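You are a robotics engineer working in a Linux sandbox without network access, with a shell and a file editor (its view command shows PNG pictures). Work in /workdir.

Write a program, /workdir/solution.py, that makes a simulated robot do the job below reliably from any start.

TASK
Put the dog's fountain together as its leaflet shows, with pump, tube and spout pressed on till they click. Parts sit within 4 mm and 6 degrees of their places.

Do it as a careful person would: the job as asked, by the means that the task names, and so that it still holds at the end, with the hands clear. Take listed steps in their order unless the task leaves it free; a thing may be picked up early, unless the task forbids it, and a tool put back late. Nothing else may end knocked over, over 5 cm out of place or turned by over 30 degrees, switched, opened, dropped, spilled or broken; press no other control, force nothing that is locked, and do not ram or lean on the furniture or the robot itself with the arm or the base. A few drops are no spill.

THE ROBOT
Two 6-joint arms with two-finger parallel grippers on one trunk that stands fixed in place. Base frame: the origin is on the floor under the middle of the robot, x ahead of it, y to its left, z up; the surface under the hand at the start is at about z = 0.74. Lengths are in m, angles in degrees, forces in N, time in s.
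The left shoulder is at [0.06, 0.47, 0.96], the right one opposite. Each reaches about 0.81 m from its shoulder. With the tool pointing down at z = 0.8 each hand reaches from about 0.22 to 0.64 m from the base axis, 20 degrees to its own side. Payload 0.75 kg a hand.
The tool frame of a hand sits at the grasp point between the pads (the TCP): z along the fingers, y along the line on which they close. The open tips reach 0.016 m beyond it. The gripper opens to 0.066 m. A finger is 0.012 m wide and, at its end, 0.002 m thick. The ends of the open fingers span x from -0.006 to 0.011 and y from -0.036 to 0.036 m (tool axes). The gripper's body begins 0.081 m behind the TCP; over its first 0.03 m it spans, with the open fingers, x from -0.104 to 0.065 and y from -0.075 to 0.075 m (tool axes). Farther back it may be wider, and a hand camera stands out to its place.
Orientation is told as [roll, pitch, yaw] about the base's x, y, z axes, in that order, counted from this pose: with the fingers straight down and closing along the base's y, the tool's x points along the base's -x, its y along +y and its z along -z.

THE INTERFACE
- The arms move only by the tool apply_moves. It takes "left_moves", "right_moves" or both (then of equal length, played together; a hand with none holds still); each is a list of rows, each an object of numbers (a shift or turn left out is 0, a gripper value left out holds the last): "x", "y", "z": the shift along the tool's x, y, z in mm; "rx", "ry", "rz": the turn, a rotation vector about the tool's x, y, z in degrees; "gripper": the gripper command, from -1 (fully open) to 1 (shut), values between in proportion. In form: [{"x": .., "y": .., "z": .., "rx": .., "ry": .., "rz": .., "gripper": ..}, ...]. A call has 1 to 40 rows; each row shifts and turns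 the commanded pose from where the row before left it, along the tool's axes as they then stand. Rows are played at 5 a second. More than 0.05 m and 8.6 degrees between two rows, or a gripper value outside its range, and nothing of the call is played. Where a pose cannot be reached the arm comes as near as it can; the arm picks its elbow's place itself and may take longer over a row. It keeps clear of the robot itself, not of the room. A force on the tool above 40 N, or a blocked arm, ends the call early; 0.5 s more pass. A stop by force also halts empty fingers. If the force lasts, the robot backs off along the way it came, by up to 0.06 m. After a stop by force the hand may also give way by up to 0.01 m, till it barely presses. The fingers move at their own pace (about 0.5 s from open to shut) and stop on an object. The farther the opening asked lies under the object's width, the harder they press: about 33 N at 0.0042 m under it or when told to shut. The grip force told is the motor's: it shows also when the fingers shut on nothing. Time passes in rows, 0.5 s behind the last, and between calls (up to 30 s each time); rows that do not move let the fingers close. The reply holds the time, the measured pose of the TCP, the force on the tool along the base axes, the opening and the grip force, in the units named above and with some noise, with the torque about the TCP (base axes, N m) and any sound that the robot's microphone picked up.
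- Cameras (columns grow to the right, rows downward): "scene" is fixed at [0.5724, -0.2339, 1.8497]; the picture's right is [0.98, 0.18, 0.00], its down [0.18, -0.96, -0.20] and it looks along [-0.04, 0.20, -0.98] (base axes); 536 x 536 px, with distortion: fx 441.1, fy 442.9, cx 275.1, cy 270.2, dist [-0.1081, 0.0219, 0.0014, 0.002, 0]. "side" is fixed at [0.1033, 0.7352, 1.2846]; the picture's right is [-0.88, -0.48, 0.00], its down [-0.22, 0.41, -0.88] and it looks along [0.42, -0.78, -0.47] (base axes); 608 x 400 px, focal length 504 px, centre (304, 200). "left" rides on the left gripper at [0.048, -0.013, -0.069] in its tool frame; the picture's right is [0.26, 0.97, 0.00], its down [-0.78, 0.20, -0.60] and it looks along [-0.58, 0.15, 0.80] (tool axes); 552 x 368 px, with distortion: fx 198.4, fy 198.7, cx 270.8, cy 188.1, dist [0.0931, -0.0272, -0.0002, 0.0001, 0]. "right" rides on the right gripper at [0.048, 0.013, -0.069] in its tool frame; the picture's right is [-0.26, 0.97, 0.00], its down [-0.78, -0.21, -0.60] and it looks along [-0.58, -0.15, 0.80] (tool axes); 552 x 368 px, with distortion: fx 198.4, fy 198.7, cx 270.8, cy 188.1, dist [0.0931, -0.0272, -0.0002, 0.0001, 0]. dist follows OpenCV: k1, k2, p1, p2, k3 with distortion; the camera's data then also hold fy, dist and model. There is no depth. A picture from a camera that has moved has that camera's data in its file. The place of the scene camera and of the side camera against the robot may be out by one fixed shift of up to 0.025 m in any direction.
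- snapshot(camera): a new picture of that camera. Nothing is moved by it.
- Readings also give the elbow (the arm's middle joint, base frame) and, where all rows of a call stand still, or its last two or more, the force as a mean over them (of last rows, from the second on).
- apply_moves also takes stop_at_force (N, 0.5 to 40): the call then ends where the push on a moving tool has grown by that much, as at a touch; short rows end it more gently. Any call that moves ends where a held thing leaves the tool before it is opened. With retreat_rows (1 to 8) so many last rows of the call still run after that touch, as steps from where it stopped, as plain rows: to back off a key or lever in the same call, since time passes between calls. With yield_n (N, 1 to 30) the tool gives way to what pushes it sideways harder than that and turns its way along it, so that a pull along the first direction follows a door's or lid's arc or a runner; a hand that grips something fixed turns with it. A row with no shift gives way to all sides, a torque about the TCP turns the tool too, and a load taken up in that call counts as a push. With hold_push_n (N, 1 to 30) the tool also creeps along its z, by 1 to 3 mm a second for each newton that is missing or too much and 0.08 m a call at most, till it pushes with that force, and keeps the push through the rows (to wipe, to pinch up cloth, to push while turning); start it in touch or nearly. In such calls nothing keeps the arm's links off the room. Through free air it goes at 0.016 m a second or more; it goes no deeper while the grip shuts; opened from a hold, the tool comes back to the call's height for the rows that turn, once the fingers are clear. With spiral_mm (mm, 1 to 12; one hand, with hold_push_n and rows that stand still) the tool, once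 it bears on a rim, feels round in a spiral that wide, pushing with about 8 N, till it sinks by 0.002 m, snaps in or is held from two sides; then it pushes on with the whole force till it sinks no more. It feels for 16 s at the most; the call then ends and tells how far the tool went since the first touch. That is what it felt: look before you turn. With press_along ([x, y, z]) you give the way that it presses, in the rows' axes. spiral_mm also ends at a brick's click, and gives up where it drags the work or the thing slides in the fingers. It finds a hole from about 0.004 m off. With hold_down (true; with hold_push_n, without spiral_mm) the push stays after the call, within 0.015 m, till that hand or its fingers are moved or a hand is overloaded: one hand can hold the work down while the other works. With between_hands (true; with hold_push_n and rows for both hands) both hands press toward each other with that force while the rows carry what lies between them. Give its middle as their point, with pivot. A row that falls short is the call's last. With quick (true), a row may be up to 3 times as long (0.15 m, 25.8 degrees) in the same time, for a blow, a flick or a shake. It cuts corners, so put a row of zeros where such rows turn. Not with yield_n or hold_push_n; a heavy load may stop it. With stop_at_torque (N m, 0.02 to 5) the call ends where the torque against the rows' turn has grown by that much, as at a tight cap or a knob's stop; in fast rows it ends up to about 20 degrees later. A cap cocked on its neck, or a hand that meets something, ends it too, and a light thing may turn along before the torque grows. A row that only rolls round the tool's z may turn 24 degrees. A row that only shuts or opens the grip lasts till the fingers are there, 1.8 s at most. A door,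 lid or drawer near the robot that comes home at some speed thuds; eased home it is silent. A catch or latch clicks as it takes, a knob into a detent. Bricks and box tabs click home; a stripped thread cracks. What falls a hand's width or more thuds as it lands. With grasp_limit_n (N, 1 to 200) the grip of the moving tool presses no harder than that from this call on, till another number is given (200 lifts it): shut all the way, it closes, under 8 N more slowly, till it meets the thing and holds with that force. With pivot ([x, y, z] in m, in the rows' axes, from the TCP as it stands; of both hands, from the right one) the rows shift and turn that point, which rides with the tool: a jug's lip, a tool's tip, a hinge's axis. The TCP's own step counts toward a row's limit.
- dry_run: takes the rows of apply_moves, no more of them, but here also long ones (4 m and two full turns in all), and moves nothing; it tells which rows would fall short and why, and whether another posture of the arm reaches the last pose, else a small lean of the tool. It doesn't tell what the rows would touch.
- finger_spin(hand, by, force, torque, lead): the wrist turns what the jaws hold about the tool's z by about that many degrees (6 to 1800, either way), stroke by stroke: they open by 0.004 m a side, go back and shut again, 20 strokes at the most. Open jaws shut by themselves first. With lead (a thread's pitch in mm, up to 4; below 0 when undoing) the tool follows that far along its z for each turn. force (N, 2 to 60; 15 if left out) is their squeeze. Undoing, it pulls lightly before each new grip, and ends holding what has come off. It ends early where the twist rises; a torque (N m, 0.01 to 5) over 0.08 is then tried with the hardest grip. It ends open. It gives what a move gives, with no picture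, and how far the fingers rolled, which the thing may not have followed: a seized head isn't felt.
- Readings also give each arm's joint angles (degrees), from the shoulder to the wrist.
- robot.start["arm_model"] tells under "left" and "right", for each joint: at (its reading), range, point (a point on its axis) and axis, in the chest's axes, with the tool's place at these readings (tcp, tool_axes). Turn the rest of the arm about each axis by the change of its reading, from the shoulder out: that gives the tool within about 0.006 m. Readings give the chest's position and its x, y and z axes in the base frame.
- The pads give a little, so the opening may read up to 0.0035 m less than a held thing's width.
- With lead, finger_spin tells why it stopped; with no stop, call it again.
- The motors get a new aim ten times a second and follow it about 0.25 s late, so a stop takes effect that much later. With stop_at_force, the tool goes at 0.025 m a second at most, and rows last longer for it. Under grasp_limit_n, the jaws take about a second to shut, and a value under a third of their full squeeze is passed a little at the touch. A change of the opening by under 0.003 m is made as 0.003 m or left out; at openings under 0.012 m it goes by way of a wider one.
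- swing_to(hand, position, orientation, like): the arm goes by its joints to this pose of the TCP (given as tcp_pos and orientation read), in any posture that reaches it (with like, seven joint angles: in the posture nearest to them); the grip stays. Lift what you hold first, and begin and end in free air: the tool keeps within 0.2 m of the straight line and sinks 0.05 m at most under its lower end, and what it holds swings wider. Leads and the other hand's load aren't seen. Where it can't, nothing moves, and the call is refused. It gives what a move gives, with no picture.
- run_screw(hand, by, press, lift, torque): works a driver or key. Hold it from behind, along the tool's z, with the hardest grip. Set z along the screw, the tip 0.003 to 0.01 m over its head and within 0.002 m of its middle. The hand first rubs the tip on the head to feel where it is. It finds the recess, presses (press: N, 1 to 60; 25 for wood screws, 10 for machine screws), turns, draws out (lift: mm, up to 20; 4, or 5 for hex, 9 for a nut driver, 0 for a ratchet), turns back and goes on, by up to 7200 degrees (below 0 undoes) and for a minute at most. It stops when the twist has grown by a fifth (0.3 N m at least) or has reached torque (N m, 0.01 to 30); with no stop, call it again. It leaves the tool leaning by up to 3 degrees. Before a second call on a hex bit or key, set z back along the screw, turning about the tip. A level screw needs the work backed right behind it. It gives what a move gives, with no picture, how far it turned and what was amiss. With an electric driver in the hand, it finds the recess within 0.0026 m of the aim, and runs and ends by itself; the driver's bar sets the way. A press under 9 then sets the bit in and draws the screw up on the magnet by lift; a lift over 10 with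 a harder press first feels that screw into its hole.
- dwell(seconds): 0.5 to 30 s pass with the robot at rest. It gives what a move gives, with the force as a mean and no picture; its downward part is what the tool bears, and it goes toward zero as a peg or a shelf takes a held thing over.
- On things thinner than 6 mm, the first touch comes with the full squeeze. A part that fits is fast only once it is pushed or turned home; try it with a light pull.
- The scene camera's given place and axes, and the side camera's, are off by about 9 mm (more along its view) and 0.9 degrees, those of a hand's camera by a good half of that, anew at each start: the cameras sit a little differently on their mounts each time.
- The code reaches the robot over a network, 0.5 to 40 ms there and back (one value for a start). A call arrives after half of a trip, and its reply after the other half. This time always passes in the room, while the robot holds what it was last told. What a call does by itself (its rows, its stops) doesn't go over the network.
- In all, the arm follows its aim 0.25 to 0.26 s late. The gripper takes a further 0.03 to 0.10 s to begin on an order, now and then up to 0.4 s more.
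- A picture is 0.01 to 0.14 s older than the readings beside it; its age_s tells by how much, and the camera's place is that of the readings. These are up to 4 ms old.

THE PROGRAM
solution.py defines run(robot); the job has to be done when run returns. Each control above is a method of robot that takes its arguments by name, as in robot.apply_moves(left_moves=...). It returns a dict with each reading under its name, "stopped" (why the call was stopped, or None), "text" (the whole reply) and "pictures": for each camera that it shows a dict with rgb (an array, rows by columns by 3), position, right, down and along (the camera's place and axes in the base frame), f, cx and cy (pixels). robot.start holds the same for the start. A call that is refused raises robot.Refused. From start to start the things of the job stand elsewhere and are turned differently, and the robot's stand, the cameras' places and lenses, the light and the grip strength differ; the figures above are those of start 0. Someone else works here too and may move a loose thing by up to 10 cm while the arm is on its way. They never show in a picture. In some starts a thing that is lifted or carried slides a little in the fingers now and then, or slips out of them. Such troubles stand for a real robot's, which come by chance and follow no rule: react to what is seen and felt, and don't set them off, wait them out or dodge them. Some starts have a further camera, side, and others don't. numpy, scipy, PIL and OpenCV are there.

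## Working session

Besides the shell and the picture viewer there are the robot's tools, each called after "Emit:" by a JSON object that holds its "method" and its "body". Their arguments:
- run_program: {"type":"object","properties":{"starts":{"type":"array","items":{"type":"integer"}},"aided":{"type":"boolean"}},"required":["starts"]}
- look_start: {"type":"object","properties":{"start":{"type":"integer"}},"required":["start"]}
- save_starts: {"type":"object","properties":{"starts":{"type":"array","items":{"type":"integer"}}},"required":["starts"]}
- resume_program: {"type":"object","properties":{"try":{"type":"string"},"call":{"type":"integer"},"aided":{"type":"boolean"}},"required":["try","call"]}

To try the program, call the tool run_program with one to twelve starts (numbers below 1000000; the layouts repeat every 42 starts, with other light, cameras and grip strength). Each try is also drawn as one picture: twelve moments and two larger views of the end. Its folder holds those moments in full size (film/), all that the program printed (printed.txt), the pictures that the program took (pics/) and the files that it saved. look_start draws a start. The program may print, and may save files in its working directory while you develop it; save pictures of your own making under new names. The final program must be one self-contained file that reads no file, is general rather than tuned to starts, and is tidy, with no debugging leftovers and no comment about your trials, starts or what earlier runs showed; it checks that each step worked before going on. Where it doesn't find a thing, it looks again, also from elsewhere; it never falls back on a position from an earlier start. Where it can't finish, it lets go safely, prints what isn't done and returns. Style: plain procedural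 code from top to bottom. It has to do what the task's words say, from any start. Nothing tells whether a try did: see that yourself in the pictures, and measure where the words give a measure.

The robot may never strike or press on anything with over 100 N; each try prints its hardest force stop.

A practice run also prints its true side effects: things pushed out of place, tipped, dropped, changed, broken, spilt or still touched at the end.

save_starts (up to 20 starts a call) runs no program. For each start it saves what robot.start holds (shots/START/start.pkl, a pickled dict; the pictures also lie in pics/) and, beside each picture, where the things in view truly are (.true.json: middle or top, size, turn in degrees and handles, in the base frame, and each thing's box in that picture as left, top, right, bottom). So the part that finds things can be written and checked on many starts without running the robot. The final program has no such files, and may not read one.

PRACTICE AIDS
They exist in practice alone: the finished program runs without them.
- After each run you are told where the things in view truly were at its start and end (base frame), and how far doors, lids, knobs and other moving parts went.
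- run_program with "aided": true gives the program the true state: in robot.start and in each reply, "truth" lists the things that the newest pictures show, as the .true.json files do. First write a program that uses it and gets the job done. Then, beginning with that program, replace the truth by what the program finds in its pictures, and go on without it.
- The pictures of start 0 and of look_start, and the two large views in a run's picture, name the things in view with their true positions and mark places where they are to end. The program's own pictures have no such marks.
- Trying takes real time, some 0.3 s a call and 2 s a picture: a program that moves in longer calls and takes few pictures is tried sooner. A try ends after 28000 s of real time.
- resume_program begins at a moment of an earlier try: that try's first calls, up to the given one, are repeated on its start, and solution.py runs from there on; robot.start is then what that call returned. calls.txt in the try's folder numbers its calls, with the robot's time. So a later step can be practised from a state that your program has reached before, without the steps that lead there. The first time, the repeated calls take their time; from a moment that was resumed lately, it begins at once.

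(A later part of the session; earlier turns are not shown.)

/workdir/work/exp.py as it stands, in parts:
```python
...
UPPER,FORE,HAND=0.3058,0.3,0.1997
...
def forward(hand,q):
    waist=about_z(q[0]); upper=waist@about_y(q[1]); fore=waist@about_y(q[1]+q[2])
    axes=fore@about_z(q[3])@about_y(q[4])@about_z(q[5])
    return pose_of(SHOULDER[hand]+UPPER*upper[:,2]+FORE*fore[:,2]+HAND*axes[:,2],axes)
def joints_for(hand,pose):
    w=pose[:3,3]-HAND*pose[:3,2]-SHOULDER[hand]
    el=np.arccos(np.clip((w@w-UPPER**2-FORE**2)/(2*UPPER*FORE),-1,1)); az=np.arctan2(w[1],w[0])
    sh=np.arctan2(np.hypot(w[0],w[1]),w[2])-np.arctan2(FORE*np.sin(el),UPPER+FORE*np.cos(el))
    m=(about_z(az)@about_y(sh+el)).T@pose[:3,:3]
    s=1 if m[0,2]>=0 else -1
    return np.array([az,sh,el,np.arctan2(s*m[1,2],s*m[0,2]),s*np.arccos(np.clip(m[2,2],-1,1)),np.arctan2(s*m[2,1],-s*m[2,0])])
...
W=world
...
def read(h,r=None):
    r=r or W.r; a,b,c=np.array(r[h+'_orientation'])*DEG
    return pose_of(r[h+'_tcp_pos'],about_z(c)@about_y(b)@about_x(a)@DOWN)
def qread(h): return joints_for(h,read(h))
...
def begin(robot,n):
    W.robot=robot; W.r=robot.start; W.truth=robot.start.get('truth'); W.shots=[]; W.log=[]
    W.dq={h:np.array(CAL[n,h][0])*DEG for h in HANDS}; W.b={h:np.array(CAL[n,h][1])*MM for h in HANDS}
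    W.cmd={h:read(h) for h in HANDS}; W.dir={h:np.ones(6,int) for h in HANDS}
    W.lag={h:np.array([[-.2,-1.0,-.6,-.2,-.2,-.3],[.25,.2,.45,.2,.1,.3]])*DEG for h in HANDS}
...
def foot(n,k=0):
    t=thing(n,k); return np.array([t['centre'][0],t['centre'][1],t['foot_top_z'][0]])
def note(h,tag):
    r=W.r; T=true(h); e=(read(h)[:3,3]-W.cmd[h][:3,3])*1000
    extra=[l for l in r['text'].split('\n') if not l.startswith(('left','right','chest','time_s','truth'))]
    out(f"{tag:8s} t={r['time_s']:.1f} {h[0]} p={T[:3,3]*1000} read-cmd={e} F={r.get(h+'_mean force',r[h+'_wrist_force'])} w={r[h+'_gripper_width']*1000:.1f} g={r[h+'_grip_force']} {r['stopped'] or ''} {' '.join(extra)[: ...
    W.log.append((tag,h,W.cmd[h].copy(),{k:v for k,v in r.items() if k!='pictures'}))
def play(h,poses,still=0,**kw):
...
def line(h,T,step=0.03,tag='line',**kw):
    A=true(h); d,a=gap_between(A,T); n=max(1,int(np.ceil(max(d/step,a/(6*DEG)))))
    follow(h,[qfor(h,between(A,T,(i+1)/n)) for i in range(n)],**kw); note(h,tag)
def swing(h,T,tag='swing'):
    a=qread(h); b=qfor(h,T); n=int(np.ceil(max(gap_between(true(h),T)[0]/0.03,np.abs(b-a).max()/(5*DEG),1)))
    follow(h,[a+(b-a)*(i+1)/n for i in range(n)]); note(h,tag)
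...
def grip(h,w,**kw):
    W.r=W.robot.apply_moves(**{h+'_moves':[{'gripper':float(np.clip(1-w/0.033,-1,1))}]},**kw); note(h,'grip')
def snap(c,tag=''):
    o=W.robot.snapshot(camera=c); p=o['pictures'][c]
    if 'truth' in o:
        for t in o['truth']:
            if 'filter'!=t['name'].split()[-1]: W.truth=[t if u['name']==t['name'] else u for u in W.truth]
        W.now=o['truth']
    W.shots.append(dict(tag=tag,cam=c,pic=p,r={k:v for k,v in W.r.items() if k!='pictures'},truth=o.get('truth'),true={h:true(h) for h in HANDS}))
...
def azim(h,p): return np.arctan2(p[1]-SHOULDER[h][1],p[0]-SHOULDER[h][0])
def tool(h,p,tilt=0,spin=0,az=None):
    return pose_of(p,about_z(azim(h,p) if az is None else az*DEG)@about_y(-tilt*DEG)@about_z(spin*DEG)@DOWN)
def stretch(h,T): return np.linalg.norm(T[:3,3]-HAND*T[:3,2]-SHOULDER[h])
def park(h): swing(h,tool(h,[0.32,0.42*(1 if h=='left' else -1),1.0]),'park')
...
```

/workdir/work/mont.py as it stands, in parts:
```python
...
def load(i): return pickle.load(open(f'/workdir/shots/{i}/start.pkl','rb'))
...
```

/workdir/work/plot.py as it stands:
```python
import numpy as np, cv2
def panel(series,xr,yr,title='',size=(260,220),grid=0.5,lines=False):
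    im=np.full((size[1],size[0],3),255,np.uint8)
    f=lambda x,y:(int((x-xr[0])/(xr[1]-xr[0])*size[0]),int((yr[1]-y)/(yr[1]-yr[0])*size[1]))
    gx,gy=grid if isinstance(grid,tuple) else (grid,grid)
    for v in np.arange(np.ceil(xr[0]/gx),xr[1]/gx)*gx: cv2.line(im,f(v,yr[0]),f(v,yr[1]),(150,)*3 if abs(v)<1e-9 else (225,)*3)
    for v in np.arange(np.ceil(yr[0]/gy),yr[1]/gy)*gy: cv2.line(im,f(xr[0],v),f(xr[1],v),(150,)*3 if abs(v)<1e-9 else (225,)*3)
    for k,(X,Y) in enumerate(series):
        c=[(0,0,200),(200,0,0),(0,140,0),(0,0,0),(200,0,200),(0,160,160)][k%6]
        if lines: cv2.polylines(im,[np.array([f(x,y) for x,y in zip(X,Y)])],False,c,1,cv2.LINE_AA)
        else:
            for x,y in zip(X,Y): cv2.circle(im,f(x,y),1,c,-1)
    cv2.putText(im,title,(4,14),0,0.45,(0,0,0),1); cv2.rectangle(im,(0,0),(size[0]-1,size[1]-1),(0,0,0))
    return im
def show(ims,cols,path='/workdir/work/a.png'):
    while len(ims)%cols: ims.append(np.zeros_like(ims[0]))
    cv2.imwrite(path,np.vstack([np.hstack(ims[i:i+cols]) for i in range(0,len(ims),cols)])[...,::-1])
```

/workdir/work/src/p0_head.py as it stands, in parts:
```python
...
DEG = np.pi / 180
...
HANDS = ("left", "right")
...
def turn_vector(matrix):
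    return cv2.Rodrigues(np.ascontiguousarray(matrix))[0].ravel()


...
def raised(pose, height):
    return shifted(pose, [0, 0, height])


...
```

View /workdir/work/a.png

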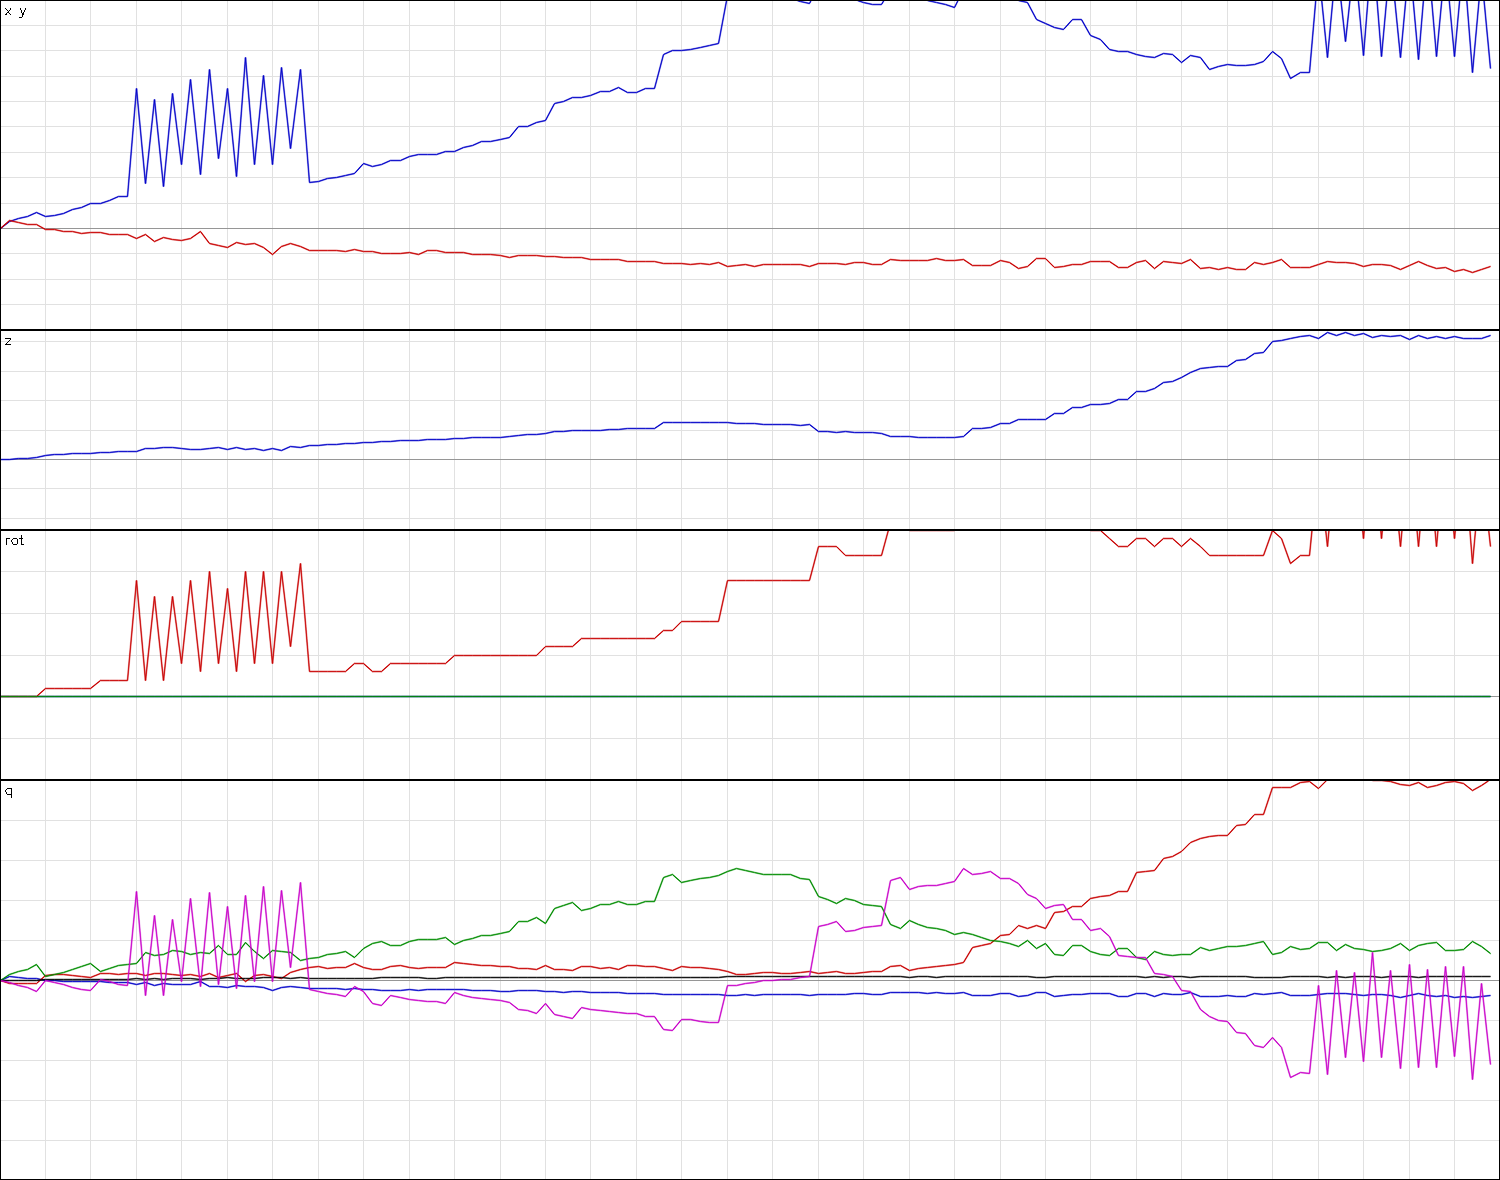

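```bash
cd /workdir; cat > solution.py <<'E'
import sys; sys.path.insert(0,'/workdir/work')
from exp import *
def run(robot):
    begin(robot,10); rng=np.random.default_rng(0); D=[]
    try:
        h='right'; P=[0.40,-0.08,0.88]
        T=tool(h,P,10); q0=joints_for(h,T)
        W.r=robot.swing_to(hand=h,position=P,orientation=[0,-10,float(azim(h,P)/DEG)]); W.cmd[h]=T; note(h,'swing_to')
        q=q0.copy(); K=np.array([0,0,0,0,0,1.])*DEG
        for mode in range(5):
            for i in range(50):
                q=q+(rng.normal(0,0.3*DEG,6)*[0.3,0.3,0.3,1,1,0]-0.2*(q-q0))
                if mode==0: play(h,[forward(h,q)],1)
                if mode==1: play(h,[forward(h,q+1.5*K),forward(h,q)],1)
                if mode==2: play(h,[forward(h,q+5*K),forward(h,q)],1)
                if mode==3: play(h,[forward(h,q+1.5*K),forward(h,q),forward(h,q+1.5*K),forward(h,q)],3)
                if mode==4: play(h,[forward(h,q+[0,0,0,0,1.5*DEG,0]),forward(h,q)],1)
                D.append((mode,W.r['time_s'],q.copy(),qread(h),W.r[h+'_joint angles'],W.r[h+'_wrist_force'],read(h)))
    finally: pickle.dump(D,open('servo.pkl','wb'))
E
cat > work/t.py <<'E'
import sys,pickle; sys.path.insert(0,'/workdir/work')
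from plot import *
D=pickle.load(open(sys.argv[1]+'/servo.pkl','rb')); ims=[]
for j in (3,4):
  for m in range(5):
    d=[x for x in D if x[0]==m]; c=np.degrees([x[2] for x in d]); q=np.degrees([x[3] for x in d])
    e=c[1:,j]-q[:-1,j]; dq=q[1:,j]-q[:-1,j]
    ims.append(panel([(e,dq)],(-1.2,1.2),(-1.2,1.2),f'm{m} j{j} {(q-c)[:,j].std():.2f}',(260,260)))
show(ims,5)
E
```

```text
(no output)
```

Emit:
{"method": "run_program", "body": {"starts": [10], "aided": true}}

```text
start 10: the program ran to its end; ended at 310 s after 251 calls; force stops 0; side effects: none; picture: runs/011_start10/film.png
truly, at the start (base frame, m): fountain basin middle [0.524, -0.013, 0.787], turned -9.0 degrees; foam ring middle [0.336, -0.025, 0.761], turned 73.0 degrees; filter tray middle [0.511, 0.251, 0.762], turned 142.0 degrees; carbon filter middle [0.289, 0.338, 0.757], turned -35.0 degrees; carbon filter middle [0.33, 0.241, 0.757], turned -96.0 degrees; drinking plate middle [0.552, -0.308, 0.762], turned 60.0 degrees; water pump middle [0.304, 0.151, 0.77], turned 107.0 degrees; riser tube middle [0.321, -0.125, 0.788], turned -90.0 degrees; spout cap middle [0.383, -0.304, 0.763], turned -16.0 degrees; beige work board middle [0.421, -0.04, 0.749], turned -90.0 degrees
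truly, at the end (base frame, m): fountain basin middle [0.524, -0.013, 0.787], turned -9.0 degrees; foam ring middle [0.336, -0.025, 0.761], turned 73.0 degrees; filter tray middle [0.511, 0.251, 0.762], turned 142.0 degrees; carbon filter middle [0.289, 0.338, 0.757], turned -35.0 degrees; carbon filter middle [0.33, 0.241, 0.757], turned -96.0 degrees; drinking plate middle [0.552, -0.308, 0.762], turned 60.0 degrees; water pump middle [0.304, 0.151, 0.77], turned 107.0 degrees; riser tube middle [0.321, -0.125, 0.788], turned -90.0 degrees; spout cap middle [0.383, -0.304, 0.763], turned -16.0 degrees; beige work board middle [0.421, -0.04, 0.749], turned -90.0 degrees; dog fountain leaflet middle [0.792, 0.027, 0.873], turned -90.0 degrees
```

```bash
cd /workdir; python3 work/t.py runs/011_start10
```

```text
(no output)
```

View /workdir/work/a.png

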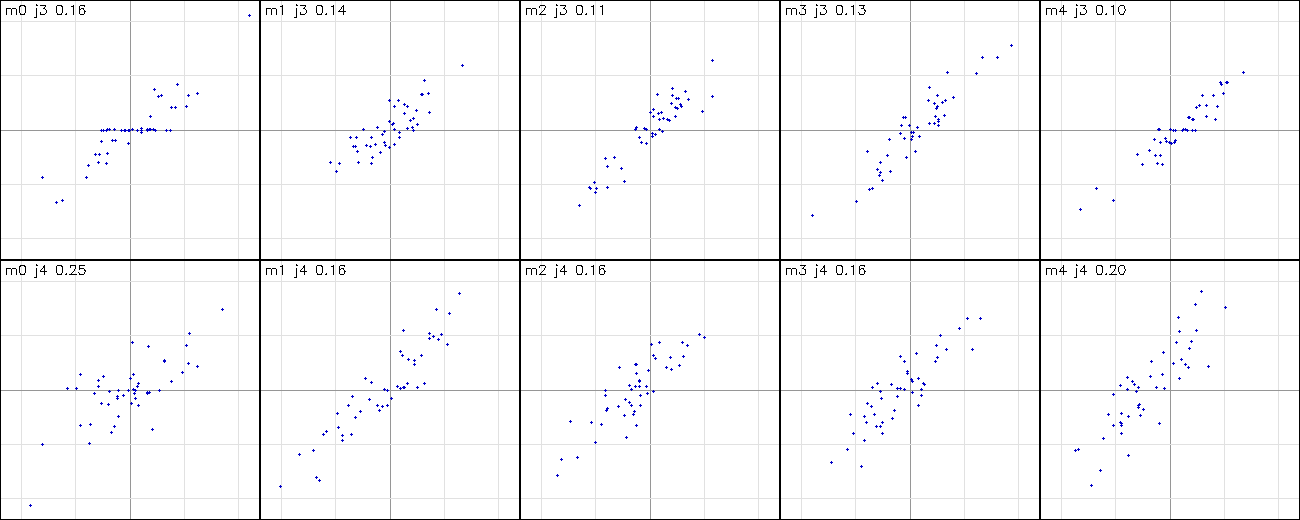

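```bash
cd /workdir
cat > solution.py <<'E'
import sys; sys.path.insert(0,'/workdir/work')
from exp import *
def run(robot):
    begin(robot,10); rng=np.random.default_rng(0); D=[]; P2=[]
    try:
        park('left'); park('right')
        for h in HANDS:
            s=1 if h=='left' else -1
            P=[0.38,0.2*s,0.95]; T=tool(h,P,10); q=joints_for(h,T)
            W.r=robot.swing_to(hand=h,position=P,orientation=[0,-10,float(azim(h,P)/DEG)]); W.cmd[h]=T
            k=0
            while k<50:
                T=tool(h,[rng.uniform(.25,.58),s*rng.uniform(-.1,.45),rng.uniform(.89,1.0)],rng.uniform(0,30),rng.uniform(-60,60))
                if not 0.3<stretch(h,T)<0.59: continue
                q2=joints_for(h,T); n=int(np.abs(q2-q).max()/(5*DEG))+1
                play(h,[forward(h,q+(q2-q)*(i+1)/n) for i in range(n)],1); D.append((h,0,q,q2,qread(h))); q=q2
                q2=q+rng.choice([-1,1],6)*2.5*DEG
                play(h,[forward(h,q2)],1); D.append((h,1,q,q2,qread(h))); q=q2; k+=1
            b=foot('board'); snap('scene')
            for P,tilt in (([0.33,0.06*s,0.775],0),([0.40,0.41*s,0.775],20)):
                if min(np.hypot(*(np.array(t['centre'][:2])-P[:2])) for t in W.now if 'board' not in t['name'])<0.055: continue
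                T=tool(h,P,tilt); grip(h,0); swing(h,raised(T,0.15)); line(h,T); C=W.cmd[h]
                for i in range(30):
                    C=raised(C,-0.003); play(h,[C],2); F=W.r[h+'_mean force'] if h+'_mean force' in W.r else W.r[h+'_wrist_force']
                    P2.append((h,tilt,joints_for(h,C),qread(h),F,W.r[h+'_torque'])); note(h,'press')
                    if np.linalg.norm(F)>30 or W.r['stopped']: break
                line(h,raised(T,0.15),learn=False)
            park(h)
    finally: pickle.dump((D,P2),open('servo.pkl','wb'))
E
```

```text
(no output)
```

Emit:
{"method": "run_program", "body": {"starts": [10,11,12], "aided": true}}

```text
start 10: the program ran to its end; ended at 460 s after 242 calls; force stops 0; side effects: none; picture: runs/012_start10/film.png
truly, at the start (base frame, m): fountain basin middle [0.524, -0.013, 0.787], turned -9.0 degrees; foam ring middle [0.336, -0.025, 0.761], turned 73.0 degrees; filter tray middle [0.511, 0.251, 0.762], turned 142.0 degrees; carbon filter middle [0.289, 0.338, 0.757], turned -35.0 degrees; carbon filter middle [0.33, 0.241, 0.757], turned -96.0 degrees; drinking plate middle [0.552, -0.308, 0.762], turned 60.0 degrees; water pump middle [0.304, 0.151, 0.77], turned 107.0 degrees; riser tube middle [0.321, -0.125, 0.788], turned -90.0 degrees; spout cap middle [0.383, -0.304, 0.763], turned -16.0 degrees; beige work board middle [0.421, -0.04, 0.749], turned -90.0 degrees
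truly, at the end (base frame, m): fountain basin middle [0.524, -0.013, 0.787], turned -9.0 degrees; foam ring middle [0.336, -0.025, 0.761], turned 73.0 degrees; filter tray middle [0.511, 0.251, 0.762], turned 142.0 degrees; carbon filter middle [0.289, 0.338, 0.757], turned -35.0 degrees; carbon filter middle [0.33, 0.241, 0.757], turned -96.0 degrees; drinking plate middle [0.552, -0.308, 0.762], turned 60.0 degrees; water pump middle [0.304, 0.151, 0.77], turned 107.0 degrees; riser tube middle [0.321, -0.125, 0.788], turned -90.0 degrees; spout cap middle [0.383, -0.304, 0.763], turned -16.0 degrees; folded blue shorts middle [0.412, 0.695, 0.764], turned -89.0 degrees; folded grey shorts middle [0.404, 0.692, 0.748], turned -91.0 degrees

start 11: the program ran to its end; ended at 441 s after 228 calls; force stops 0; side effects: none; picture: runs/012_start11/film.png
truly, at the start (base frame, m): fountain basin middle [0.501, 0.025, 0.787], turned -14.0 degrees; foam ring middle [0.295, 0.035, 0.761], turned -114.0 degrees; filter tray middle [0.499, 0.282, 0.762], turned -173.0 degrees; carbon filter middle [0.34, 0.408, 0.757], turned -171.0 degrees; carbon filter middle [0.298, 0.286, 0.757], turned 13.0 degrees; drinking plate middle [0.518, -0.243, 0.762], turned -15.0 degrees; water pump middle [0.342, 0.143, 0.77], turned 150.0 degrees; riser tube middle [0.322, -0.048, 0.788], turned -91.0 degrees; spout cap middle [0.327, -0.211, 0.763], turned 20.0 degrees; beige work board middle [0.423, 0.036, 0.749], turned -91.0 degrees
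truly, at the end (base frame, m): fountain basin middle [0.501, 0.025, 0.787], turned -14.0 degrees; foam ring middle [0.295, 0.035, 0.761], turned -114.0 degrees; filter tray middle [0.499, 0.282, 0.762], turned -173.0 degrees; carbon filter middle [0.34, 0.408, 0.757], turned -171.0 degrees; carbon filter middle [0.298, 0.286, 0.757], turned 13.0 degrees; drinking plate middle [0.518, -0.243, 0.762], turned -15.0 degrees; water pump middle [0.342, 0.143, 0.77], turned 150.0 degrees; riser tube middle [0.322, -0.048, 0.788], turned -91.0 degrees; spout cap middle [0.327, -0.211, 0.763], turned 20.0 degrees; folded blue shorts middle [0.412, 0.745, 0.764], turned -89.0 degrees; folded grey shorts middle [0.404, 0.742, 0.748], turned -91.0 degrees

start 12: the program ran to its end; ended at 465 s after 242 calls; force stops 0; side effects: none; picture: runs/012_start12/film.png
truly, at the start (base frame, m): fountain basin middle [0.594, -0.039, 0.787], turned -165.0 degrees; foam ring middle [0.389, -0.013, 0.761], turned -88.0 degrees; filter tray middle [0.598, 0.243, 0.762], turned -44.0 degrees; carbon filter middle [0.413, 0.331, 0.757], turned -12.0 degrees; carbon filter middle [0.365, 0.171, 0.757], turned -125.0 degrees; drinking plate middle [0.61, -0.272, 0.762], turned 75.0 degrees; water pump middle [0.35, 0.089, 0.77], turned 74.0 degrees; riser tube middle [0.393, -0.098, 0.788], turned -88.0 degrees; spout cap middle [0.422, -0.229, 0.763], turned -70.0 degrees; beige work board middle [0.489, -0.009, 0.749], turned -88.0 degrees
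truly, at the end (base frame, m): fountain basin middle [0.594, -0.039, 0.787], turned -165.0 degrees; foam ring middle [0.389, -0.013, 0.761], turned -88.0 degrees; filter tray middle [0.598, 0.243, 0.762], turned -44.0 degrees; carbon filter middle [0.413, 0.331, 0.757], turned -12.0 degrees; carbon filter middle [0.365, 0.171, 0.757], turned -125.0 degrees; drinking plate middle [0.61, -0.272, 0.762], turned 75.0 degrees; water pump middle [0.35, 0.089, 0.77], turned 74.0 degrees; riser tube middle [0.393, -0.098, 0.788], turned -88.0 degrees; spout cap middle [0.422, -0.229, 0.763], turned -70.0 degrees; folded blue shorts middle [0.462, 0.695, 0.764], turned -89.0 degrees; folded grey shorts middle [0.454, 0.692, 0.748], turned -91.0 degrees
```

```bash
cd /workdir; cat > work/t.py <<'E'
import sys,pickle; sys.path.insert(0,'/workdir/work')
from plot import *
from exp import *
np.set_printoptions(precision=2)
def jac(h,q):
    T=forward(h,q); J=[]
    for j in range(6):
        d=np.zeros(6); d[j]=1e-3; U=forward(h,q+d); J.append(np.r_[U[:3,3]-T[:3,3],turn_vector(U[:3,:3]@T[:3,:3].T)]/1e-3)
    return np.array(J).T
ims=[]; ALL=[]; PR=[]
for f in (10,11,12):
    D,P=pickle.load(open(f'runs/012_start{f}/servo.pkl','rb'))
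    for h in HANDS:
        d=[x for x in D if x[0]==h]; ALL.append((np.array([x[2] for x in d]),np.array([x[3] for x in d]),np.array([x[4] for x in d]),np.array([x[1] for x in d])))
        for tilt in (0,20):
            p=[x for x in P if x[0]==h and x[1]==tilt]
            if p: PR.append((h,p))
def lever(q,j):
    r1=UPPER*np.sin(q[:,1]); r2=FORE*np.sin(q[:,1]+q[:,2]); return r1+r2 if j==1 else r2 if j==2 else r1+r2
for j in range(6):
    S=[]
    for a,c,q,k in ALL:
        m=np.abs(c-a)[:,j]>2.4*DEG; S.append((lever(q,j)[m],((c-q)[:,j]/DEG)[m]))
    ims.append(panel(S,(0.1,0.65),(-2.6,1),f'j{j}',(260,300),(0.1,.5)))
    a,c,q,k=[np.concatenate(x) for x in zip(*ALL)]
    for sg in (-1,1):
        m=sg*(c-a)[:,j]>2.4*DEG; r1=np.sin(q[:,1]); r2=np.sin(q[:,1]+q[:,2]); r3=np.sin(q[:,1]+q[:,2]+q[:,4])
        X=np.c_[np.ones(len(q)),r1,r2,r3,k][m]; y=((c-q)[:,j]/DEG)[m]; w=np.linalg.lstsq(X,y,rcond=None)[0]; print(j,sg,w,(y-X@w).std().round(2),y.mean().round(2),y.std().round(2))
for j in range(6):
    S=[]
    for h,p in PR: S.append(([(jac(h,x[3]).T@np.r_[x[4],x[5]])[j] for x in p],[(x[2]-x[3])[j]/DEG for x in p]))
    ims.append(panel(S,(-20,5),(-2.5,4),f'press j{j}',(260,300),(5,1),True))
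show(ims,6)
E
python3 work/t.py; grep press runs/012_start12/log.txt | tail -17 | cut -c1-150
```

```text
0 -1 [ 0.21  0.44 -0.68  0.05  0.01] 0.17 -0.19 0.19
0 1 [ 0.13 -0.25  0.07  0.11 -0.03] 0.17 0.09 0.18
1 -1 [-0.2  -1.55 -0.76 -0.25  0.06] 0.22 -1.56 0.42
1 1 [ 0.13 -0.62 -0.1  -0.14 -0.02] 0.22 -0.33 0.26
2 -1 [-0.74  0.26 -0.65 -0.05  0.09] 0.47 -1.18 0.47
2 1 [ 0.23  0.04 -0.39 -0.08 -0.06] 0.37 -0.16 0.37
3 -1 [ 0.13  0.03 -0.23 -0.08 -0.06] 0.19 -0.12 0.19
3 1 [-0.45 -0.04  0.54  0.02  0.09] 0.21 0.09 0.21
4 -1 [ 0.51 -0.04 -0.64 -0.45  0.07] 0.3 -0.2 0.31
4 1 [-1.22 -0.03  1.4  -0.19  0.  ] 0.32 0.06 0.33
5 -1 [-0.45 -0.15  0.16  0.16 -0.01] 0.3 -0.34 0.3
5 1 [ 1.89  0.33 -1.83  0.02 -0.04] 0.3 0.31 0.31
press    t=215.8 l p=[399.5 413.8 761.2] read-cmd=[-0.1  5.2  5.4] F=[-9.15, 3.64, 31.53] w=0.0 g=18.1  
press    t=435.6 r p=[327.7 -60.9 770.3] read-cmd=[-2.7 -2.3 -5.5] F=[-0.55, -0.62, 3.28] w=0.0 g=19.7  
press    t=436.7 r p=[327.9 -59.7 767.4] read-cmd=[-2.4 -1.2 -5.4] F=[-0.25, -0.1, 2.75] w=0.0 g=19.5  
press    t=437.8 r p=[328.1 -59.7 765.8] read-cmd=[-2.2 -1.2 -4. ] F=[0.47, 0.06, 5.39] w=0.0 g=19.8  
press    t=439.0 r p=[328.1 -59.7 765.8] read-cmd=[-2.2 -1.2 -1. ] F=[-2.66, -3.93, 9.18] w=0.0 g=20.1  
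press    t=440.1 r p=[328.2 -59.7 765.7] read-cmd=[-2.1 -1.2  1.9] F=[-0.52, -1.61, 13.53] w=0.0 g=19.8  
press    t=441.2 r p=[328.2 -59.6 765.7] read-cmd=[-2.1 -1.1  4.9] F=[-3.1, -4.5, 17.26] w=0.0 g=19.0  
press    t=442.4 r p=[328.4 -59.4 765.5] read-cmd=[-1.9 -0.9  7.8] F=[-4.61, -7.12, 21.59] w=0.0 g=19.9  
press    t=443.5 r p=[328.8 -59.  765.5] read-cmd=[-1.4 -0.5 10.8] F=[-5.26, -7.59, 25.4] w=0.0 g=19.3  
press    t=444.6 r p=[329.1 -58.6 765.5] read-cmd=[-1.1 -0.1 13.8] F=[-6.44, -10.42, 28.79] w=0.0 g=19.9  
press    t=453.5 r p=[ 404.1 -410.7  773.6] read-cmd=[-0.3  0.8 -2.1] F=[2.11, -0.76, 3.44] w=0.0 g=19.1  
press    t=454.6 r p=[ 403.4 -410.5  771.1] read-cmd=[-1.   1.  -1.6] F=[1.87, -0.72, 3.57] w=0.0 g=19.5  
press    t=455.8 r p=[ 402.8 -410.5  768.2] read-cmd=[-1.5  0.8 -1.4] F=[1.85, -0.68, 3.39] w=0.0 g=19.3  
press    t=456.9 r p=[ 402.2 -410.1  765.3] read-cmd=[-2.1  1.  -1.3] F=[-0.1, -0.74, 4.56] w=0.0 g=19.7  
press    t=458.1 r p=[ 403.5 -409.4  765.5] read-cmd=[-0.8  1.7  1.9] F=[-3.01, -0.72, 13.61] w=0.0 g=19.5  
press    t=459.2 r p=[ 404.3 -408.5  765.5] read-cmd=[0.1 2.1 4.9] F=[-8.06, -2.48, 23.1] w=0.0 g=19.5  
press    t=460.3 r p=[ 405.5 -408.2  765.6] read-cmd=[1.2 2.6 8. ] F=[-11.23, -3.72, 29.87] w=0.0 g=19.7  
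```

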